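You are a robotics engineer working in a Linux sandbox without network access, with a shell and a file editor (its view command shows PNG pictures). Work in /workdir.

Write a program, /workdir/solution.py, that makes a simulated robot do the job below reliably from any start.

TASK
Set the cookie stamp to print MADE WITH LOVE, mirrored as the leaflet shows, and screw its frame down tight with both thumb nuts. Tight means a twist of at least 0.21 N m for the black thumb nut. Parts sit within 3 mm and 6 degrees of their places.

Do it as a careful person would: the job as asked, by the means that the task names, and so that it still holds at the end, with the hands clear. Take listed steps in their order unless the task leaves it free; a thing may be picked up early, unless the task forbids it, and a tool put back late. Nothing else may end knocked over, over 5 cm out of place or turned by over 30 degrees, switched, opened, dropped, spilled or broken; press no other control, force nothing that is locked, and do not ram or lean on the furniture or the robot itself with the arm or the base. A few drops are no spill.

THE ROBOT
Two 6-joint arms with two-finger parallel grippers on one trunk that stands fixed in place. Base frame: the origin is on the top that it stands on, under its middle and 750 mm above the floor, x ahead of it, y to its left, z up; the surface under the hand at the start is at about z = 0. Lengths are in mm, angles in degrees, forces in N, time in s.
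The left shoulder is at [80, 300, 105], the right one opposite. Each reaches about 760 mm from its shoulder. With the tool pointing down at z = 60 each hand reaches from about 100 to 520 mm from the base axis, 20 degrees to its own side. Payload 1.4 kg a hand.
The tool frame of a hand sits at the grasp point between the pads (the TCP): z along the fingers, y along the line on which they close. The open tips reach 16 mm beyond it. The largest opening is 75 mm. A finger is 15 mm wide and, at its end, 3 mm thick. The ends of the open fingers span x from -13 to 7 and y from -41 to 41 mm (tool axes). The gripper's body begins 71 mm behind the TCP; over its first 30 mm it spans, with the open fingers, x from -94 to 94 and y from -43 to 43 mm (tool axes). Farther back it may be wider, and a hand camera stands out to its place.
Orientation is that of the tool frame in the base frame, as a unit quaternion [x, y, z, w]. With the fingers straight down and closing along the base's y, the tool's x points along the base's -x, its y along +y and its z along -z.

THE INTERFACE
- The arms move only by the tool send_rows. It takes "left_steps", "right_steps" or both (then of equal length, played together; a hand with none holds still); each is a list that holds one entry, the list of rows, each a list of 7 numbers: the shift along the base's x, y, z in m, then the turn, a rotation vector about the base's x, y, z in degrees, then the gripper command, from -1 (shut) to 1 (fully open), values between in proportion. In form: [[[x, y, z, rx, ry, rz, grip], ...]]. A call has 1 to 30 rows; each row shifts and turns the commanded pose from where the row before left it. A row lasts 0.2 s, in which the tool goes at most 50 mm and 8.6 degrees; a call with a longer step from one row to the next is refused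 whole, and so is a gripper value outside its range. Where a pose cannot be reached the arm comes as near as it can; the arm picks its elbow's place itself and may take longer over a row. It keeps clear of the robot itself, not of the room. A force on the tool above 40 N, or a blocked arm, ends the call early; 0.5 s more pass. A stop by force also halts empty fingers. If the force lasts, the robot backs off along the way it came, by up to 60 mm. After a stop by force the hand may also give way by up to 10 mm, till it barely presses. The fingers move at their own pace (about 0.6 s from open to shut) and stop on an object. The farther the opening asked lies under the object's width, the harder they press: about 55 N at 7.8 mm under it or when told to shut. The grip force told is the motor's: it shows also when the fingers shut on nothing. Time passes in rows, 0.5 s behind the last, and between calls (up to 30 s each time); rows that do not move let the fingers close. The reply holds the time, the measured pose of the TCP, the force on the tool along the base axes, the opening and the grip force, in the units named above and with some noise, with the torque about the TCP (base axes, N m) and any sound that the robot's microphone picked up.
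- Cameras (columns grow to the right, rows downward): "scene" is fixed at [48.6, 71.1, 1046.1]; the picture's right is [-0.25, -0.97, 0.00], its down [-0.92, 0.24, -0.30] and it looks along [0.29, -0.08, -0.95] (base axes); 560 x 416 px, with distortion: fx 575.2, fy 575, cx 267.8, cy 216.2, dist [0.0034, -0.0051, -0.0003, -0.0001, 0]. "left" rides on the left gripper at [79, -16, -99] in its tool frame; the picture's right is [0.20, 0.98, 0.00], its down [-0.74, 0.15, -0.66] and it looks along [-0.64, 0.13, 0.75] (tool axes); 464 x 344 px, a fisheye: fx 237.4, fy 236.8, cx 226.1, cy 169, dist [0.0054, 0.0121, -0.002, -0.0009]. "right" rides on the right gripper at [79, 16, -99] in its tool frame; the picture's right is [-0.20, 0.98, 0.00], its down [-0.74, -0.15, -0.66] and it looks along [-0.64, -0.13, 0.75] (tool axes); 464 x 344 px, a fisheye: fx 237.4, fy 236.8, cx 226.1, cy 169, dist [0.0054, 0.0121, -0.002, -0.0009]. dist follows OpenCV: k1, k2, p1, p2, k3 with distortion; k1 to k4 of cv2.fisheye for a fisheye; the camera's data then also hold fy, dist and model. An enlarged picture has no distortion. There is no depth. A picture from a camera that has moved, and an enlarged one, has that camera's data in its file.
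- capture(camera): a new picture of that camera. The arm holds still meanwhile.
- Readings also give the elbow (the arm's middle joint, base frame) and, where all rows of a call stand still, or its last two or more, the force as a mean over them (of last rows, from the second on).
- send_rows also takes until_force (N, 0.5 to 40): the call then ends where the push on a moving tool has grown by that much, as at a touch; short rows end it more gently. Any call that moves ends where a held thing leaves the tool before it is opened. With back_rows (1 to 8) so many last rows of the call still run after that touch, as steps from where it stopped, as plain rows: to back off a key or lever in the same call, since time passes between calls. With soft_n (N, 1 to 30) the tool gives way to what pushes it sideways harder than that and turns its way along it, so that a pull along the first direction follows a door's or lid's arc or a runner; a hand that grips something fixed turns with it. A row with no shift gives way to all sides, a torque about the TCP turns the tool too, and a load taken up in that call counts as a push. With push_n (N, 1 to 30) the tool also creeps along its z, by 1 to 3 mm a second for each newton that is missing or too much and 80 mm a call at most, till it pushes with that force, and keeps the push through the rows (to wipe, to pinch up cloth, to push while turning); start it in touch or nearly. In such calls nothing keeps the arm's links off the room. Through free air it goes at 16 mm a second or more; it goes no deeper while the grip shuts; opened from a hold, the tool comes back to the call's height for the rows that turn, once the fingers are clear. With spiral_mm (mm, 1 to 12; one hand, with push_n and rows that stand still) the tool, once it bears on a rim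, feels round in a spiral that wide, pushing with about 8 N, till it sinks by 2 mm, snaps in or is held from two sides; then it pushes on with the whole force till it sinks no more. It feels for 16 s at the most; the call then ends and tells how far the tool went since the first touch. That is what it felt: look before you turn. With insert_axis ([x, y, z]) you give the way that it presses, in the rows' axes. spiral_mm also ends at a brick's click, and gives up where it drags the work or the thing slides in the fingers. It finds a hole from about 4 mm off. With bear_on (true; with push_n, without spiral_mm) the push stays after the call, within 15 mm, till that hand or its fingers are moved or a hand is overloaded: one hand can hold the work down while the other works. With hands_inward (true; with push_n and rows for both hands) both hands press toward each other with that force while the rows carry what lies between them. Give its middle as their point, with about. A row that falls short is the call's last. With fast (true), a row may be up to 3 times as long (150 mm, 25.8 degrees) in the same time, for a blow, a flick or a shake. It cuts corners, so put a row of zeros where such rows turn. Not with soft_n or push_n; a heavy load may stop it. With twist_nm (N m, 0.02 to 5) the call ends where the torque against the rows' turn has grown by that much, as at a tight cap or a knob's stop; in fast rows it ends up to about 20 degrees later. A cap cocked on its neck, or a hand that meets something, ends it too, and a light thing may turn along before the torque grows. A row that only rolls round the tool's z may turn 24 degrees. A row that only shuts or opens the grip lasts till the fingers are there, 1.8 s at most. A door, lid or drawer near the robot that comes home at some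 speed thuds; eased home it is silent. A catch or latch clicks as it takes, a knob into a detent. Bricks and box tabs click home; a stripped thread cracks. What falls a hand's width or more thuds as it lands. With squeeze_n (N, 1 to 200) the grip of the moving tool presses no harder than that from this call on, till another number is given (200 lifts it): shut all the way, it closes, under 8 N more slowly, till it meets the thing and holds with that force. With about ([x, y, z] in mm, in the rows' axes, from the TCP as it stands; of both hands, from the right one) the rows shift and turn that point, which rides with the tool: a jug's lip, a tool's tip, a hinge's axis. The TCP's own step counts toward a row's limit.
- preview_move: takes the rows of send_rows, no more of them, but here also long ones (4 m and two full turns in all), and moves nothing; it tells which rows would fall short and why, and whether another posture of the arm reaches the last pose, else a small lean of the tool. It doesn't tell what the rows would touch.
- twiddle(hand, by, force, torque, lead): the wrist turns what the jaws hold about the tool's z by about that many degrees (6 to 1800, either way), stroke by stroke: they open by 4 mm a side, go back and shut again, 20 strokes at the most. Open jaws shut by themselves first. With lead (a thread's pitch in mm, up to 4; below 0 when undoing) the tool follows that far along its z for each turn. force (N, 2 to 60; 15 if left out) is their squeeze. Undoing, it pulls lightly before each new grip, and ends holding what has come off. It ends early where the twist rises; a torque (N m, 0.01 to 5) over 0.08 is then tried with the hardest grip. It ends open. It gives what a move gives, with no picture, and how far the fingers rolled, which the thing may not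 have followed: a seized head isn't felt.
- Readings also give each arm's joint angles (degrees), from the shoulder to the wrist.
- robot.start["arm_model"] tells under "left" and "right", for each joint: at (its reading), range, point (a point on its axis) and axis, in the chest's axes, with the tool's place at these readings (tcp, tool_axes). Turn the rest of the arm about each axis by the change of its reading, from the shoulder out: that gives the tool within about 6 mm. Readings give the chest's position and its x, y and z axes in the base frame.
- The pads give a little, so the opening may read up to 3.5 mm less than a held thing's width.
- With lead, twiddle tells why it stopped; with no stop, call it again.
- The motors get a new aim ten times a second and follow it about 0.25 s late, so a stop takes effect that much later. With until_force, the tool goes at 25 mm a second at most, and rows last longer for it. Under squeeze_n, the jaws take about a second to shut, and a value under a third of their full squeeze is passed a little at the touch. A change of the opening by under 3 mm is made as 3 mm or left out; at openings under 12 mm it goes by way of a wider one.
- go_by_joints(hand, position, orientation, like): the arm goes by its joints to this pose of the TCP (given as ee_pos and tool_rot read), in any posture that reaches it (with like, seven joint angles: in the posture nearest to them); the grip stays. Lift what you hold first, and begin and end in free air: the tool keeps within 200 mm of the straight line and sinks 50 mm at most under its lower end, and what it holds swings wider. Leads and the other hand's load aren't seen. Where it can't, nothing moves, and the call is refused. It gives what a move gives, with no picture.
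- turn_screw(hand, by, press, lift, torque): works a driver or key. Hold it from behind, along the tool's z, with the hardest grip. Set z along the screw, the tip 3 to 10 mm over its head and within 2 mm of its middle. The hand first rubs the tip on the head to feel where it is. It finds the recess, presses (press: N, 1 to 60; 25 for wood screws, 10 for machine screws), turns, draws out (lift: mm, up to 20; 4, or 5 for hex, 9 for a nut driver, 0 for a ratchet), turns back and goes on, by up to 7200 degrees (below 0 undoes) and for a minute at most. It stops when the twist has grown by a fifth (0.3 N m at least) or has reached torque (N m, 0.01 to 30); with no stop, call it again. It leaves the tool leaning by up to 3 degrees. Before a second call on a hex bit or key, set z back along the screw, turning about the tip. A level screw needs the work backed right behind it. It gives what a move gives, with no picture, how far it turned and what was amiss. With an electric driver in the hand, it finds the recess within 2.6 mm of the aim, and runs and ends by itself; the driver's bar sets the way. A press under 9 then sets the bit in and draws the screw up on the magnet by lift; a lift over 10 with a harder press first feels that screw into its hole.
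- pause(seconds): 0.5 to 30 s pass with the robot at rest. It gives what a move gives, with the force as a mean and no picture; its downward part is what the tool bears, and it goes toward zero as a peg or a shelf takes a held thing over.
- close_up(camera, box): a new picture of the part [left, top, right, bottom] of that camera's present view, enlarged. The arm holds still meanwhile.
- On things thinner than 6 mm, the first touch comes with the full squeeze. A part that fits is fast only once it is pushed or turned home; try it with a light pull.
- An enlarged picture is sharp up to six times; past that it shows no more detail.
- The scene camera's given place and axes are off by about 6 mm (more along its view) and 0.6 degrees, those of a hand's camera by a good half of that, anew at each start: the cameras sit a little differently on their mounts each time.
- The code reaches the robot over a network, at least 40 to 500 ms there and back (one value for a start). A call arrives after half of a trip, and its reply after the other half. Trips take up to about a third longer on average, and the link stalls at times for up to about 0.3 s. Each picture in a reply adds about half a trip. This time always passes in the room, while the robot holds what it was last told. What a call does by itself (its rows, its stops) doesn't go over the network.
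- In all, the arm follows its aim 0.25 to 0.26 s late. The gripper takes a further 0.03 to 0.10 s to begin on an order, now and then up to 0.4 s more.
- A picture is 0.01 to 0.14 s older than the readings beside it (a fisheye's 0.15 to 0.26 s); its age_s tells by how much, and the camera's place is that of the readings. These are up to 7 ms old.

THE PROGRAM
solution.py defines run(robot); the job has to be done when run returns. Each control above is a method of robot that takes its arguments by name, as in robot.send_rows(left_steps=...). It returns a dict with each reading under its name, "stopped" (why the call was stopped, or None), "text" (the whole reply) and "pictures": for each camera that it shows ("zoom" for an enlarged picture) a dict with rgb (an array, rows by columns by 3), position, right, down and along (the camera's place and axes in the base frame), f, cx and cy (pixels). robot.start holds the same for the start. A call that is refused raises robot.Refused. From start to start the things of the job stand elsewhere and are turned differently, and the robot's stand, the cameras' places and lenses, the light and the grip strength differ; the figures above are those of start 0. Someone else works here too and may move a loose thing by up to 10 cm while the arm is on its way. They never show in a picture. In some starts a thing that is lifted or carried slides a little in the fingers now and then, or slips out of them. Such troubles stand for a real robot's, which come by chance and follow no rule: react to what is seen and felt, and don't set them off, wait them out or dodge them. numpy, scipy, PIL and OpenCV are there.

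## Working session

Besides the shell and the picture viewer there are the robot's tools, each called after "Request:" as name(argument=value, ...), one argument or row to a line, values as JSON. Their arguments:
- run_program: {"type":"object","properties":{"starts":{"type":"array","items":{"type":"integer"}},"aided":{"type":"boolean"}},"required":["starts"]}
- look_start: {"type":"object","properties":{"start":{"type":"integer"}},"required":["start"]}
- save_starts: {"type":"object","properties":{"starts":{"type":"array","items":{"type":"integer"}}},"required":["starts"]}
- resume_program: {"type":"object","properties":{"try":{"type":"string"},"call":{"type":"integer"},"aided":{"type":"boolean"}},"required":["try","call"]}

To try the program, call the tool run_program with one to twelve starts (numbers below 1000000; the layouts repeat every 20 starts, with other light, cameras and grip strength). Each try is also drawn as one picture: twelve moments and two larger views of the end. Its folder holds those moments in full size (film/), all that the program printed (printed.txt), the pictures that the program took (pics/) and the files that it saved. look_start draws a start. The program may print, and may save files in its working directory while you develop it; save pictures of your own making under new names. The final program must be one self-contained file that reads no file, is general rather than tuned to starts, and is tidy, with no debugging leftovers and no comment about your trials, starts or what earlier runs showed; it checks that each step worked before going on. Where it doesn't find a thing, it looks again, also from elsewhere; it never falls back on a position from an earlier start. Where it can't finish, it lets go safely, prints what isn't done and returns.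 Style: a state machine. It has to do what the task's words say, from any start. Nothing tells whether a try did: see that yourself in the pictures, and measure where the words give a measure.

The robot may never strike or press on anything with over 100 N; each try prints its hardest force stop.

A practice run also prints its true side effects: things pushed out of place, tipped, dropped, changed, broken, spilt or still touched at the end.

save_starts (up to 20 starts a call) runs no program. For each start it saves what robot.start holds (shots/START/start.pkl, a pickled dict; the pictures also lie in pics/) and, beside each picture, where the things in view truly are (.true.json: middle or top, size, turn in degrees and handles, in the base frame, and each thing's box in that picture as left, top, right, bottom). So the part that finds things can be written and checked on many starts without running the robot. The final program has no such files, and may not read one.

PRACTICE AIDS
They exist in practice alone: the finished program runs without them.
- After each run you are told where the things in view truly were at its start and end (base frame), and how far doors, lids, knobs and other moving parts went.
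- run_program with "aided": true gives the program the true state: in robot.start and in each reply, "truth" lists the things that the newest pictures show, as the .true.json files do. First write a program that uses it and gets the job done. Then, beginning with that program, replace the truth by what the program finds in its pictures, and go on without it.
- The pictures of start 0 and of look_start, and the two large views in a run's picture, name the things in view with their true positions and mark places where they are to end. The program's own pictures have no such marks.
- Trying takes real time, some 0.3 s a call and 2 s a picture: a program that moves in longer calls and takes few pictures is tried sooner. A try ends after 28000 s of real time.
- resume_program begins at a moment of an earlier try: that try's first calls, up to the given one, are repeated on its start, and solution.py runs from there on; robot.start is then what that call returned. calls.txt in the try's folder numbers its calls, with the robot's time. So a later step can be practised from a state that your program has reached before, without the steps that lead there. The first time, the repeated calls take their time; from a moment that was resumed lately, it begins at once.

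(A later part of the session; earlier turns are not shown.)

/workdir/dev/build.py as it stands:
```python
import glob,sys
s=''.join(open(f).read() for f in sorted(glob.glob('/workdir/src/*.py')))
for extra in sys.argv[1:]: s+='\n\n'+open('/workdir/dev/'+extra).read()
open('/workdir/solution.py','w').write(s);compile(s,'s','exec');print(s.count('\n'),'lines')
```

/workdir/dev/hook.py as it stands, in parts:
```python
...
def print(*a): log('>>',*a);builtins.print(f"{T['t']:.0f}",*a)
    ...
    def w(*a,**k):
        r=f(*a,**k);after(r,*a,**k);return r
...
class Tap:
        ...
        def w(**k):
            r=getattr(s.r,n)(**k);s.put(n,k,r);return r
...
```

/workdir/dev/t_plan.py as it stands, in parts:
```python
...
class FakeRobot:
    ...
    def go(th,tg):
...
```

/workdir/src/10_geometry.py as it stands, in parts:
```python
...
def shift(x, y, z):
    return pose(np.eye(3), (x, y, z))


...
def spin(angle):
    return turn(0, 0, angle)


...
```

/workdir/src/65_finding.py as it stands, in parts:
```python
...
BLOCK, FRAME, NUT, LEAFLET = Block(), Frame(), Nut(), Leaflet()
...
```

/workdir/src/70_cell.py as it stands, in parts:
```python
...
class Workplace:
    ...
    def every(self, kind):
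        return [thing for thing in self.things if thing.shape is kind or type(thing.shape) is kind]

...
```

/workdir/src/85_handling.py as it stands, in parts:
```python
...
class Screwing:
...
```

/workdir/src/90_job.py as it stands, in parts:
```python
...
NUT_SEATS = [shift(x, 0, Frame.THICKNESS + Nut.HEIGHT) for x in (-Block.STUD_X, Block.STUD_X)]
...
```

```bash
cd /workdir && cat src/90_job.py; cat dev/hook.py
```

```text
# ----------------------------------------------------------------------------------------------
# The job as a state machine: each state is a method that returns the next one
# ----------------------------------------------------------------------------------------------

# As the leaflet shows it from above: mirrored, top row first, and an M upside down for the W.
PRINT = "EDAM" "HTIW" "EVOL"
TILE_SEATS = [(letter.replace("W", "M"), shift(x, y, -Block.POCKET_DEPTH) @ spin(180 * (letter == "W")))
              for letter, (x, y) in zip(PRINT, Block.POCKETS)]
FRAME_SEAT = shift(0, 0, Frame.THICKNESS)
NUT_SEATS = [shift(x, 0, Frame.THICKNESS + Nut.HEIGHT) for x in (-Block.STUD_X, Block.STUD_X)]


class Job:
    MOST_SETBACKS, MOST_SURVEYS, MOST_ERRANDS = 40, 8, 90

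    def __init__(self, robot):
        self.robot, self.place = robot, Workplace(robot)
        self.errand = None  # the thing to move, and the seats in the block's axes that would do for it
        self.tight = set()  # the thumb nuts that are screwed down
        self.proofread_done = False
        self.counts = Counter()

    def run(self):
        state = self.calibrate
        while state:
            try:
                state = state()
            except (Mishap, self.robot.Refused) as trouble:
                print(f"Setback: {trouble}.")
                self.counts["setbacks"] += 1
                if self.counts["setbacks"] > self.MOST_SETBACKS:
                    state = self.finish
                else:
                    state = self.choose if isinstance(trouble, Replan) else self.recover

    # What is done so far

    def sits(self, thing, seat, above=0.0):
        """Whether a thing is in that seat, or straight above it by at most so many mm."""
        target = nearest_turn(self.place.block.pose @ seat, thing.pose, thing.shape.SYMMETRY)
        error = difference(target, thing.pose)
        error[2] -= np.clip(error[2], 0, above)
        askew = norm(error[3:5]) / 1.5 if thing.shape is NUT else norm(error[3:])
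        return thing is not self.place.carried and norm(error[:3]) < 3.2 and askew < 6

    def seated_tiles(self):
        return {index: tile for index, (letter, seat) in enumerate(TILE_SEATS)
                for tile in self.place.every(TILES[letter]) if self.sits(tile, seat)}

    def frame_seated(self):
        return any(self.sits(frame, FRAME_SEAT) for frame in self.place.every(FRAME))

    def started_nuts(self):
        return {index: nut for index, seat in enumerate(NUT_SEATS)
                for nut in self.place.every(NUT) if self.sits(nut, seat, above=8)}

    def left_to_do(self):
        if not self.place.block:
            return ["the whole job"]
        seated = self.seated_tiles()
        nuts = sum(nut in self.tight for nut in self.started_nuts().values())
        return ([f"tile {letter} in row {index // 4 + 1}" for index, letter in enumerate(PRINT) if index not in seated]
                + ["the frame"] * (not self.frame_seated()) + ["a thumb nut"] * (2 - nuts))

    # States that lead through the job

    def calibrate(self):
        calibrate(self.place)
        return self.survey

    def survey(self):
        survey_tiles(self.place, 0)
        survey_fittings(self.place, 0)
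        return self.choose

    def choose(self):
        if self.counts["errands"] > self.MOST_ERRANDS:
            return self.finish
        if len(self.seated_tiles()) < len(TILE_SEATS):
            self.proofread_done = False
            return self.choose_tile
        if not self.proofread_done:
            return self.proofread
        if not self.frame_seated():
            return self.choose_frame
        if any(nut not in self.tight for nut in self.started_nuts().values()):
            return self.screw
        return self.choose_nut if len(self.started_nuts()) < len(NUT_SEATS) else self.check

    def choose_tile(self):
        """Takes on a tile of the first row that isn't full, or one that has to be turned or moved first."""
        place, seated = self.place, self.seated_tiles()
        loose = [tile for tile in place.every(Tile) if tile not in seated.values()]
        row = min(index // 4 for index in range(len(TILE_SEATS)) if index not in seated)
        wanted = [TILE_SEATS[index] for index in range(4 * row, 4 * row + 4) if index not in seated]
        errands = [(tile, [seat @ spin(yaw) for yaw in range(0, 360, tile.shape.SYMMETRY)])
                   for letter, seat in wanted for tile in loose if tile.shape.letter == letter]
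        in_the_way = [tile for tile in loose if tile.shape.letter in set(PRINT)
                      and any(0 < apart(tile.pose, other.pose) < 45 for other, _ in errands)]
        errands += [(tile, []) for tile in loose if tile.shape.letter is None or place.on_block(tile)]
        errands.sort(key=lambda errand: not place.on_block(errand[0]))
        return self.take_on(errands + [(tile, []) for tile in in_the_way]) or self.search_tiles

    def proofread(self):
        if not self.frame_seated():
            inspect_block(self.place, list(self.seated_tiles().values()))
        self.proofread_done = True
        return self.choose

    def choose_frame(self):
        errands = [(frame, [FRAME_SEAT, FRAME_SEAT @ spin(180)]) for frame in self.place.every(FRAME)]
        return self.take_on(errands) or self.search_fittings

    def choose_nut(self):
        started = self.started_nuts()
        seats = [seat @ spin(yaw) for index, seat in enumerate(NUT_SEATS) if index not in started
                 for yaw in range(0, 360, 30)]
        errands = [(nut, seats) for nut in self.place.every(NUT) if nut not in started.values()]
        return self.take_on(errands) or self.search_fittings

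    def planner(self):
        thing, seats = self.errand
        return Planner(self.place, thing, [self.place.block.pose @ seat for seat in seats])

    def take_on(self, errands):
        """Picks up the thing of the first errand that can be done."""
        for self.errand in errands:
            cost, arm, grasp = self.planner().pick()
            if cost < NEVER:
                self.counts["errands"] += 1
                self.counts["fumbles"] = 0
                pick_up(self.place, arm, self.errand[0], grasp)
                return self.carry
        return None

    def carry(self):
        place, planner = self.place, self.planner()
        thing = place.carried
        cost, target = planner.insertion_at(place.arm, place.grasp, place.held)
        if cost == NEVER:
            return self.put_aside
        seat = inv(place.block.pose) @ target
        set_in(place, seat)
        if not self.sits(thing, seat, above=8 * (thing.shape is NUT)):
            raise Mishap(f"the {thing.shape.name} does not sit right")
        print(f"The {thing.shape.name} is on the block.")
        return self.choose

    def put_aside(self):
        put_down(self.place, self.planner())
        return self.choose

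    def screw(self):
        nut = next(nut for nut in self.started_nuts().values() if nut not in self.tight)
        Screwing(self.place, nut).run()
        self.tight.add(nut)
        print("The thumb nut is tight.")
        return self.choose

    def check(self):
        inspect_block(self.place, [*self.place.every(FRAME), *self.place.every(NUT)])
        return self.choose if self.left_to_do() else self.finish

    def finish(self):
        """Lets go of what is still held, takes the hands away and tells how far the job got."""
        for step in (self.put_aside, self.release, *(partial(self.place.park, arm) for arm in self.place.arms)):
            if self.place.carried or step != self.put_aside:
                with contextlib.suppress(Mishap, self.robot.Refused):
                    step()
        left = self.left_to_do()
        print(f"Not done: {', '.join(left)}." if left else "The stamp is set and screwed down.")

    # States that deal with setbacks

    def recover(self):
        place = self.place
        if not place.block:
            return self.calibrate
        if place.carried:
            place.arm.grip(0, place.carried.shape.SQUEEZE)
            if place.arm.gap > 1.2:
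                self.counts["fumbles"] += 1
                return self.refind_block if self.counts["fumbles"] < 2 else self.put_aside if self.counts["fumbles"] < 4 else self.release
            print(f"The {place.carried.shape.name} has slipped out of the fingers.")
            place.forget(place.carried)
            place.take(None, None, None)
        return self.release

    def release(self):
        """Opens the fingers; a thing that is still in them is first brought down to a free spot."""
        place = self.place
        if place.carried:
            set_down_blindly(place, self.planner())
        elif place.arm and place.arm.opening == 0:
            place.arm.grip(Screwing.OPENING)
        return self.look_again

    def refind_block(self):
        self.place.move_block(find_block(self.place, self.place.block.pose))
        return self.carry

    def look_again(self):
        """Looks for what has moved or fallen, where the hand is and on the block."""
        place = self.place
        spot = place.arm.tool[:2, 3]
        place.move_block(find_block(place, place.block.pose))
        views = overviews(place, [spot, place.block.pose[:2, 3]])
        find_frame(place, views, spot)
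        find_tiles(place, views)
        find_nuts(place, views)
        return self.choose

    def search_tiles(self):
        for tile in set(self.place.every(Tile)) - set(self.seated_tiles().values()):
            self.place.forget(tile)
        return self.search(survey_tiles)

    def search_fittings(self):
        for thing in self.place.every(FRAME) + self.place.every(NUT):
            if not self.place.on_block(thing):
                self.place.forget(thing)
        return self.search(survey_fittings)

    def search(self, survey):
        self.counts["surveys"] += 1
        if self.counts["surveys"] > self.MOST_SURVEYS:
            return self.finish
        survey(self.place, self.counts["surveys"])
        return self.choose


def run(robot):
    Job(robot).run()
# ---- development hooks ----
import pickle,time,os,traceback,builtins
np.set_printoptions(precision=1,suppress=True,linewidth=200)
LOG=open('log.txt','w',buffering=1);T={'t':0,'n':0};VIEWS=[]
def log(*a): builtins.print(f"[{T['t']:.0f}s c{T['n']}]",*a,file=LOG)
def print(*a): log('>>',*a);builtins.print(f"{T['t']:.0f}",*a)
def dump(v): 
    d=dict(v.__dict__);d['rgb']=v.rgb.clip(0,255).astype(np.uint8);return d
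def wrapf(owner,name,after):
    g=globals() if owner is None else None
    f=g[name] if g else getattr(owner,name)
    def w(*a,**k):
        r=f(*a,**k);after(r,*a,**k);return r
    if g: g[name]=w
    else: setattr(owner,name,w)
def _call(r,arm,control,*a,**k):
    T['t']=r['time'];T['n']+=1
    extra=[l for l in r['text'].split('\n') if l.strip() and ':' not in l[:24] and 'joints allow' not in l]
    if r['stopped'] or extra or control!='send_rows': log('  call',control,r['stopped'],extra)
wrapf(Arm,'call',_call)
def _look(v,*a,**k): T['n']+=1
wrapf(Arm,'look',_look)
os.makedirs('fits',exist_ok=True);NF=[0]
def _best(f,views,shape,*a,**k):
    NF[0]+=1;pickle.dump(([dump(v) for v in views],getattr(shape,'name','fingers'),getattr(shape,'foot_label',1),f.pose,a,k),open(f'fits/{NF[0]}.pkl','wb'))
    log(f'    fit#{NF[0]}',getattr(shape,'name','fingers'),f'{f.support:.2f}/{f.count}',f.pose[:3,3],f'yaw {yaw_of(f.pose):.1f} lean {lean_of(f.pose):.1f}')
wrapf(None,'best_fit',_best);wrapf(None,'agreed_pose',_best)
def _settle(r,arm,goal,rise): log('    settle',arm.side,difference(arm.tool_at(goal),arm.tool),'F',np.array(arm.reply[arm.side+'_wrist_force']))
wrapf(Arm,'settle',_settle)
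wrapf(Arm,'grip',lambda r,arm,*a:log('    grip',a,arm.gap,'tool',arm.tool[:3,3],'F',np.array(arm.reply[arm.side+'_wrist_force'])))
wrapf(Workplace,'measure_held',lambda r,p,**k:log('    held vs grasp',difference(np.eye(4),p.held@p.grasp.tool@np.eye(4)) if 0 else np.r_[(p.held-inv(p.grasp.tool))[:3,3],rotation_vector(p.held@p.grasp.tool)]))
def _cal(r,p):
    for a in p.arms: log(a.side,'offsets',a.offsets,a.tool_offset[:3,3],difference(a.read_mount,a.mount))
    log('block',p.block.pose[:3,3],yaw_of(p.block.pose))
wrapf(None,'calibrate',_cal)
def _sv(r,p,*a): log('things',*[f"{t.shape.name[:8]}{t.middle.round().astype(int).tolist()}{'' if lean_of(t.pose)<5 else round(lean_of(t.pose))}" for t in p.things])
wrapf(None,'survey_fittings',_sv);wrapf(Job,'look_again',lambda r,j:_sv(r,j.place));wrapf(Job,'search_tiles',lambda r,j:_sv(r,j.place))
def _ov(vs,*a): NF[0]+=1;pickle.dump(([dump(v) for v in vs],None,1,None,(),{}),open(f'fits/{NF[0]}.pkl','wb'));log('overviews #',NF[0])
wrapf(None,'overviews',_ov)
wrapf(Planner,'pick',lambda r,p:log('PICK',p.thing.shape.name,p.start[:3,3],round(r[0]),r[1] and r[1].side,r[2] and (r[2].width,(p.start@r[2].tool)[:3,2].round(2).tolist()),f'cpu {time.process_time():.0f}'))
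_sits=Job.sits
def _carry(r,job):
    t,seats=job.errand
    if seats and job.place.on_block(t): log('  RESULT',t.shape.name,min((difference(job.place.block.pose@s,t.pose) for s in seats),key=norm))
wrapf(Job,'carry',_carry)
def _lu(r,place,seat,entry,*a):
    arm=place.arm;G=place.block.pose@shift(0,0,entry)@seat
    log('    lined up',difference(G,arm.tool_at(arm.swung(arm.angles+arm.play,place.held[:3,3],G[2,3]))@place.held))
wrapf(None,'line_up',_lu)
wrapf(Arm,'touch_down',lambda r,arm,pt,h:log('    touch_down above aim %.1f'%(r-h)))
_ease=Arm.ease
def ease(arm): arm.FT=(arm.reply[arm.side+'_wrist_force'],arm.reply[arm.side+'_ft_torque']);_ease(arm)
Arm.ease=ease
wrapf(Screwing,'turn_nut',lambda r,s,by,*a,**k:log('  STROKE %.0f of %.0f'%(r[1],by),r[0],'h %.1f'%s.height,k,*s.arm.FT,'block %.1f'%yaw_of(s.place.block.pose),s.place.block.pose[:2,3]))
wrapf(Screwing,'__init__',lambda r,s,*a:log('SCREW',s.arm.side,s.tilt,s.first,s.last))
def save_state(job,tag):
    p=job.place
    pickle.dump(dict(arms=[{k:v for k,v in a.__dict__.items() if k not in('robot','reply','chain')} for a in p.arms],chains=[a.chain.__dict__ for a in p.arms],arm=p.arms.index(p.arm),things=[(t.shape.name,t.pose) for t in p.things]),open(f'state_{tag}.pkl','wb'))
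SHAPES={s.name:s for s in[BLOCK,FRAME,NUT,LEAFLET,TRAY,BOARD,*TILES.values()]}
def load_state(robot,fn):
    d=pickle.load(open(fn,'rb'));job=Job.__new__(Job);real=robot.start
    class R0: start=pickle.load(open('/workdir/shots/0/start.pkl','rb'))
    job.__init__(R0);job.robot=robot;p=job.place
    for a,s,c in zip(p.arms,d['arms'],d['chains']): a.__dict__.update(s);a.robot=robot;a.chain.__dict__.update(c)
    p.arm=p.arms[d['arm']];p.things=[Thing(SHAPES[n],P) for n,P in d['things']];return job
_choose=Job.choose
def _ch(job):
    if not job.place.carried: save_state(job,T['n']);log('STATE',T['n'])
    return _choose(job)
Job.choose=_ch
class Tap:
    def __init__(s,robot): s.r=robot;s.start=robot.start;s.Refused=robot.Refused;s.f=open('trace.pkl','wb');s.put('start',{},robot.start)
    def put(s,n,k,r): pickle.dump((n,k,{a:b for a,b in r.items() if a!='pictures'}),s.f);s.f.flush()
    def __getattr__(s,n):
        def w(**k):
            r=getattr(s.r,n)(**k);s.put(n,k,r);return r
        return w
MAIN=[run]
def run(robot):
    try: MAIN[0](Tap(robot))
    except Exception: log(traceback.format_exc());raise
    finally: log('END cpu',time.process_time())
```

```bash
cd /workdir && python dev/build.py hook.py && mkdir -p /tmp/imp && cd /tmp/imp && python -c "
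import time;t=time.time()
exec(open('/workdir/solution.py').read());import builtins;builtins.print(time.time()-t)" && cd /workdir && cat dev/t_plan.py dev/lib.py dev/show.py dev/trace.py
```

```text
2161 lines
0.6423697471618652
from lib import *
import glob
class FakeRobot:
    def __init__(s,k): s.start=pickle.load(open(f'/workdir/shots/{k}/start.pkl','rb'))
def truth_of(k):
    seen={}
    for f in glob.glob(f'/workdir/shots/{k}/pics/*.true.json'):
        for t in json.load(open(f))['things']: seen[tuple(t['centre'])]=t
    return list(seen.values())
def build(k):
    w=Workplace(FakeRobot(k))
    for t in truth_of(k):
        n=t['name'];c=np.array(t['centre']);z0=t['foot_top_z'][0]
        if 'block' in n: w.things.insert(0,Thing(BLOCK,nearest_turn(shift(*c[:2],28)@spin(t['yaw']),spin(-90),180)))
        elif 'tile' in n:
            ax=spin(t['yaw'])@Tile.RESTS[{0:0,90:1,99:3}.get(t['tilt'],3)]
            w.things.append(Thing(TILES[n[7].upper()],resting(TILES[None],ax,[c[0],c[1],max(z0,0)])))
        elif 'frame' in n: w.things.append(Thing(FRAME,shift(*c[:2],12)@spin(t['yaw'])))
        elif 'nut' in n: w.things.append(Thing(NUT,shift(*c)@spin(t['yaw'])@turn(t['tilt'],0,0)@shift(0,0,7.5)))
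    return w
if __name__=='__main__':
  for k in map(int,sys.argv[1:]) if sys.argv[1:] else range(20):
    w=build(k);B=w.block.pose;out=[];t0=time.time()
    def go(th,tg):
        log=''
        for it in range(4):
            p=Planner(w,th,tg);c,a,g=p.pick()
            if c==NEVER: return log+'X!!'
            ci,T=p.insertion_at(a,g,inv(g.tool))
            cd=p.direct(th.pose)[0]
            if ci<NEVER and cd==c: th.pose=T;return log+a.side[0].upper()+str(round(c))
            c2,tool,after=p.put_down(a,g,inv(g.tool));th.pose=after;log+=a.side[0]
        return log+'LOOP!!'
    done=[]
    for (x,y),l in zip(Block.POCKETS,'EDAMHTIWEVOL'):
        cand=[t for t in w.every(Tile) if t.shape.letter==l.replace('W','M') and t not in done]
        if not cand: out.append(l+'?');continue
        th=cand[0];done.append(th)
        out.append(go(th,[B@shift(x,y,-9)@spin(a+180*(l=='W')) for a in range(0,360,th.shape.SYMMETRY)]))
    if w.one(FRAME): out.append('F:'+go(w.one(FRAME),[B@shift(0,0,2)@spin(a) for a in(0,180)]))
    for n,x in zip(w.every(NUT),(-92,92)): out.append('N:'+go(n,[B@shift(x,0,29)@spin(a) for a in range(0,360,15)]))
    print(k,' '.join(out),round(time.time()-t0,1),flush=True)
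import glob,sys,pickle,json,time
sys.path.insert(0,'/workdir/dev')
from mont import mont
for _f in sorted(glob.glob('/workdir/src/*.py')): exec(compile(open(_f).read(),_f,'exec'))
np.set_printoptions(precision=2,suppress=True,linewidth=200)
def campose(p): return pose(Rotation.from_matrix(np.array([p['right'],p['down'],p['along']],float).T).as_matrix(),p['position'])
def overlay(view,shape,place,k=2,crop=None,gamma=1):
    im=np.clip(255*(view.rgb/255)**gamma,0,255).astype(np.uint8)
    im=cv2.resize(im,None,fx=k,fy=k,interpolation=cv2.INTER_CUBIC)
    pts,n,kind=outline_points(view,shape.parts(apply(inv(place),view.eye)),place,shape.edges,view.blocked(),shape.spacing)
    uv=(view.project(apply(place,pts))+.5)*k-.5
    for (u,v),c in zip(uv,kind): cv2.circle(im,(int(round(u*16)),int(round(v*16))),12,[(0,255,0),(0,120,255),(255,255,0),(0,255,255)][c%4],-1,cv2.LINE_AA,4)
    if crop and len(uv):
        c=(uv.min(0)+uv.max(0))/2;h=int(np.ptp(uv,axis=0).max()/2+crop*k)
        im=cv2.getRectSubPix(im,(2*h,2*h),tuple(np.round(c)))
    return im
def measured(view,shape,place,reach=1.0):
    pts,n,kind=outline_points(view,shape.parts(apply(inv(place),view.eye)),place,shape.edges,view.blocked(),shape.spacing)
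    w=apply(place,pts);uv=view.project(w);sc=view.scale(np.median(w,axis=0))
    o,c=find_edges(view,uv,n,kind,shape.edges,max(2,reach*sc));k=c>.5
    return uv[k]+o[k,None]*n[k],n[k],np.array([list(shape.edges)[i][0] for i in kind[k]]),sc
def edge_dist(view,shape,place,m):
    uv,n,lab,sc=m;A=[];B=[];L=[]
    for p,l in shape.parts(apply(inv(place),view.eye)):
        px=view.project(apply(place,p));h=px[cv2.convexHull(px.astype('f4'),returnPoints=False).ravel()];A.append(h);B.append(np.roll(h,-1,0));L+=[l]*len(h)
    A=np.vstack(A);B=np.vstack(B);t=B-A;ln=norm(t,axis=1)+1e-9;t=t/ln[:,None];N=t[:,::-1]*[1,-1]
    d=uv[:,None]-A;a=(d*t).sum(2);s=(d*N).sum(2);D=np.hypot(a-np.clip(a,0,ln),s)+100*((n@N.T<.8)|(lab[:,None]!=np.array(L)))
    i=D.argmin(1);r=np.arange(len(i));return np.clip(s[r,i],-20,20)/sc
def refine_dims(items,make,d0,sig=(50,50,50,20,20,20),dsig=1.0,reach=1.0,rounds=2):
    """items: [views, pose, extra]; make(dims, extra)->shape"""
    d=np.array(d0,float);d0=d.copy();n=len(d)
    for it in range(rounds):
        M=[[measured(v,make(d,getattr(v,'extra',e)),T,reach) for v in vs] for vs,T,e in items]
        H=np.diag(1/np.broadcast_to(dsig,(n,))**2);g=H@(d0-d);back=[];allr=[]
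        for (vs,T,e),ms in zip(items,M):
            f=lambda dd,x: np.concatenate([edge_dist(v,make(dd,getattr(v,'extra',e)),T@displacement(x),m) for v,m in zip(vs,ms)])
            r=f(d,np.zeros(6));Jd=np.array([(r-f(d+np.eye(n)[i]*.02,np.zeros(6)))/.02 for i in range(n)]).T;Jx=np.array([(r-f(d,np.eye(6)[i]*.02))/.02 for i in range(6)]).T
            w=1/(1+(r/.4)**2)**2/.2**2*((np.abs(Jd).max(1)<5)&(np.abs(Jx).max(1)<8));allr.append(r)
            Hx=np.linalg.inv(Jx.T@(Jx*w[:,None])+np.diag(1/np.array(sig)**2.));Hdx=Jd.T@(Jx*w[:,None]);gx=Jx.T@(w*r)
            H+=Jd.T@(Jd*w[:,None])-Hdx@Hx@Hdx.T;g+=Jd.T@(w*r)-Hdx@Hx@gx;back.append((Hx,Hdx,gx))
        dd=np.linalg.solve(H,g);d=d+dd
        for itx,(Hx,Hdx,gx) in zip(items,back): itx[1]=itx[1]@displacement(Hx@(gx-Hdx.T@dd))
        print(it,d,'mad',np.median(np.abs(np.concatenate(allr))).round(3))
    return d
"""usage: show.py out.png run:N run:N ...  -> overlays of logged fits"""
import sys; sys.path.insert(0,'/workdir/dev')
from lib import *
SHAPES={s.name:s for s in[BLOCK,FRAME,NUT,LEAFLET,TRAY,BOARD,*TILES.values()]}
def load_fit(run,n):
    vs,name,foot,P,a,k=pickle.load(open(f'/workdir/runs/{run}/fits/{n}.pkl','rb'))
    views=[]
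    for d in vs:
        v=View.__new__(View);v.__dict__.update(d);v.rgb=d['rgb'].astype(np.float32);views.append(v)
    shape=SHAPES.get(name)
    if isinstance(shape,Tile) and foot==BLOCKED: shape=Tile(shape.letter,sunk=True)
    return views,shape,P,a,k
def draw(v,shape,P):
    im=overlay(v,shape,P,k=1) if shape is not None and P is not None and P[:3,3].any() else v.rgb.astype(np.uint8).copy()
    m=v.blocked().astype(np.uint8);c,_=cv2.findContours(m,cv2.RETR_LIST,cv2.CHAIN_APPROX_SIMPLE);cv2.drawContours(im,c,-1,(255,0,0),1)
    return im
if __name__=='__main__':
    ims=[];L=[]
    for s in sys.argv[2:]:
        run,ns=s.split(':')
        for n in ns.split(','):
            views,shape,P,a,k=load_fit(run,n)
            for v in views: ims.append(draw(v,shape,P));L.append(f'{run[-7:]} #{n}')
    mont(ims,sys.argv[1],cols=min(4,len(ims)),size=400,labels=L)
import sys; sys.path.insert(0,'/workdir/dev')
from lib import *
def load_trace(run):
    out=[];f=open(f'/workdir/runs/{run}/trace.pkl','rb')
    while True:
        try: out.append(pickle.load(f))
        except EOFError: return out
def readpose(r,side): return pose(Rotation.from_quat(r[side+'_tool_rot']).as_matrix(),r[side+'_ee_pos'])
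def track(tr,side):
    st=tr[0][2];ch=Chain(st,side);C=ch.start_tool.copy();out=[]
    for i,(n,k,r) in enumerate(tr[1:],1):
        if side+'_steps' not in k: continue
        path=[]
        for row in k[side+'_steps'][0]:
            C=pose((turn(*row[3:6])@C)[:3,:3],C[:3,3]+1000*np.array(row[:3]));path.append(C)
        extra=[l for l in r['text'].split('\n') if l.strip() and ':' not in l[:24] and 'joints allow' not in l]
        out.append(dict(i=i,C=C,path=path,R=readpose(r,side),r=r,k=k,extra=extra))
    return ch,out
if __name__=='__main__':
    tr=load_trace(sys.argv[1]);side=sys.argv[2];ch,o=track(tr,side)
    np.set_printoptions(precision=1)
    for d in o[int(sys.argv[3]):int(sys.argv[4])]:
        a,q=ch.inverse(d['C']),ch.inverse(d['R'])
        print(d['i'],len(d['path']),'q',q.round(0).astype(int),'lag',None if a is None else a-q,'xyz',d['C'][:3,3]-d['R'][:3,3],'m%.0f'%ch.margin(q),[e[:90] for e in d['extra']] or '')
```

```bash
cd /workdir && python - <<'E'
s=open('dev/t_plan.py').read()
s=s.replace("""    for n,x in zip(w.every(NUT),(-92,92)): out.append('N:'+go(n,[B@shift(x,0,29)@spin(a) for a in range(0,360,15)]))
""","""    for n,seat in zip(w.every(NUT),NUT_SEATS):
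        out.append('N:'+go(n,[B@seat@spin(a) for a in range(0,360,30)]))
        n.pose=B@shift(0,0,6)@seat
        try: s=Screwing(w,n);out.append(f'({s.arm.side[0]}{s.tilt},{s.first-s.last})')
        except Mishap: out.append('NOSCREW!!')
        n.pose=B@seat
""")
open('dev/t_plan.py','w').write(s)
E
cd dev && (timeout 550 python t_plan.py 0 1 2 3 4 5 6 7 8 9 > /tmp/a.txt 2>&1 & timeout 550 python t_plan.py 10 11 12 13 14 15 16 17 18 19 > /tmp/b.txt 2>&1; wait; cat /tmp/a.txt /tmp/b.txt)
```

```text
0 L16 L21 R15 L27 R13 L18 lR11 L21 L15 lR14 L20 L21 F:R10 N:R6 (l0,180) N:R6 (r0,180) 4.6
1 L9 L15 L18 L28 L9 L12 L15 L18 L9 L12 L10 L10 F:R10 N:R6 (r0,180) N:R6 (r0,180) 4.4
2 L13 L14 L12 L10 L10 L17 L13 L11 L10 R16 L14 L12 F:R10 N:R6 (l0,180) N:R6 (l0,180) 4.9
3 lR10 L10 L11 L9 L12 L11 L10 L14 L9 L14 L10 L14 F:R10 N:R6 (r0,180) N:R6 (r0,180) 4.9
4 L23 lR14 lR14 L39 R14 R35 L27 R41 L15 R15 L21 L26 F:R10 N:R6 (r0,180) N:R6 (r0,180) 4.1
5 lL10 lL10 L11 L14 L10 lL10 L11 L14 lL10 L9 L10 L14 F:R10 N:R6 (l0,180) N:R6 (r0,180) 5.1
6 lR20 lrR15 lR15 lR15 L18 L25 L27 L28 L15 L16 L21 L22 F:R14 N:R16 (l-10,180) N:rR9 (r0,180) 4.0
7 lR10 R15 lR14 lR14 L10 L10 L11 L13 L9 L19 L9 L9 F:R10 N:R6 (r0,180) N:R6 (r0,180) 4.2
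8 L13 lL12 L10 L14 L9 L14 L11 lL10 L13 L20 L12 L10 F:R10 N:R13 (l-10,180) N:R6 (l0,180) 4.5
9 L10 L9 L9 L10 L9 L9 L10 L14 L10 L10 L9 L10 F:R10 N:rL9 (r0,180) N:R6 (r0,180) 5.1
10 L14 R15 L21 L26 L14 L21 L21 lR10 L16 L21 L21 L27 F:R10 N:R6 (l0,180) N:R6 (r0,180) 4.0
11 L14 lR15 lR14 lR14 L13 L14 L17 L21 R37 L11 L14 L14 F:R10 N:R9 (l0,180) N:R6 (r0,180) 3.9
12 L9 L15 L14 L14 lL10 lL10 L10 L13 lL10 L9 lL10 lL10 F:R14 N:rL9 (l0,180) N:R6 (r0,180) 5.2
13 lR10 lR14 lR14 R14 R19 R15 R19 L19 L9 L10 L9 L10 F:R10 N:R6 (r0,180) N:R6 (r0,180) 3.8
14 L10 L10 L10 L15 L10 L12 lrR10 L16 L14 L16 L21 R10 F:R10 N:R6 (l0,180) N:R6 (r0,180) 5.4
15 lR10 lR10 R15 lR10 R9 R14 R19 R19 R21 lR10 L27 lR10 F:R10 N:R6 (r0,180) N:R28 (r0,180) 3.9
16 L15 L21 lR18 L32 L15 lL15 L18 L21 L9 lL11 L15 L14 F:R10 N:R48 (l0,180) N:R6 (r0,180) 2.5
17 L15 L10 L9 L9 L10 L15 L10 L10 L11 lR10 L10 L10 F:R10 N:R6 (l0,180) N:R11 (l-10,180) 3.4
18 L21 L13 L18 L10 R10 L13 llL12 L15 L10 L14 L13 L12 F:R14 N:R7 (r-10,180) N:rL9 (r0,180) 5.1
19 L29 L34 L31 L33 L14 L12 L11 L15 L14 L10 L9 L10 F:R10 N:R6 (r0,180) N:rR9 (r0,180) 4.9
```

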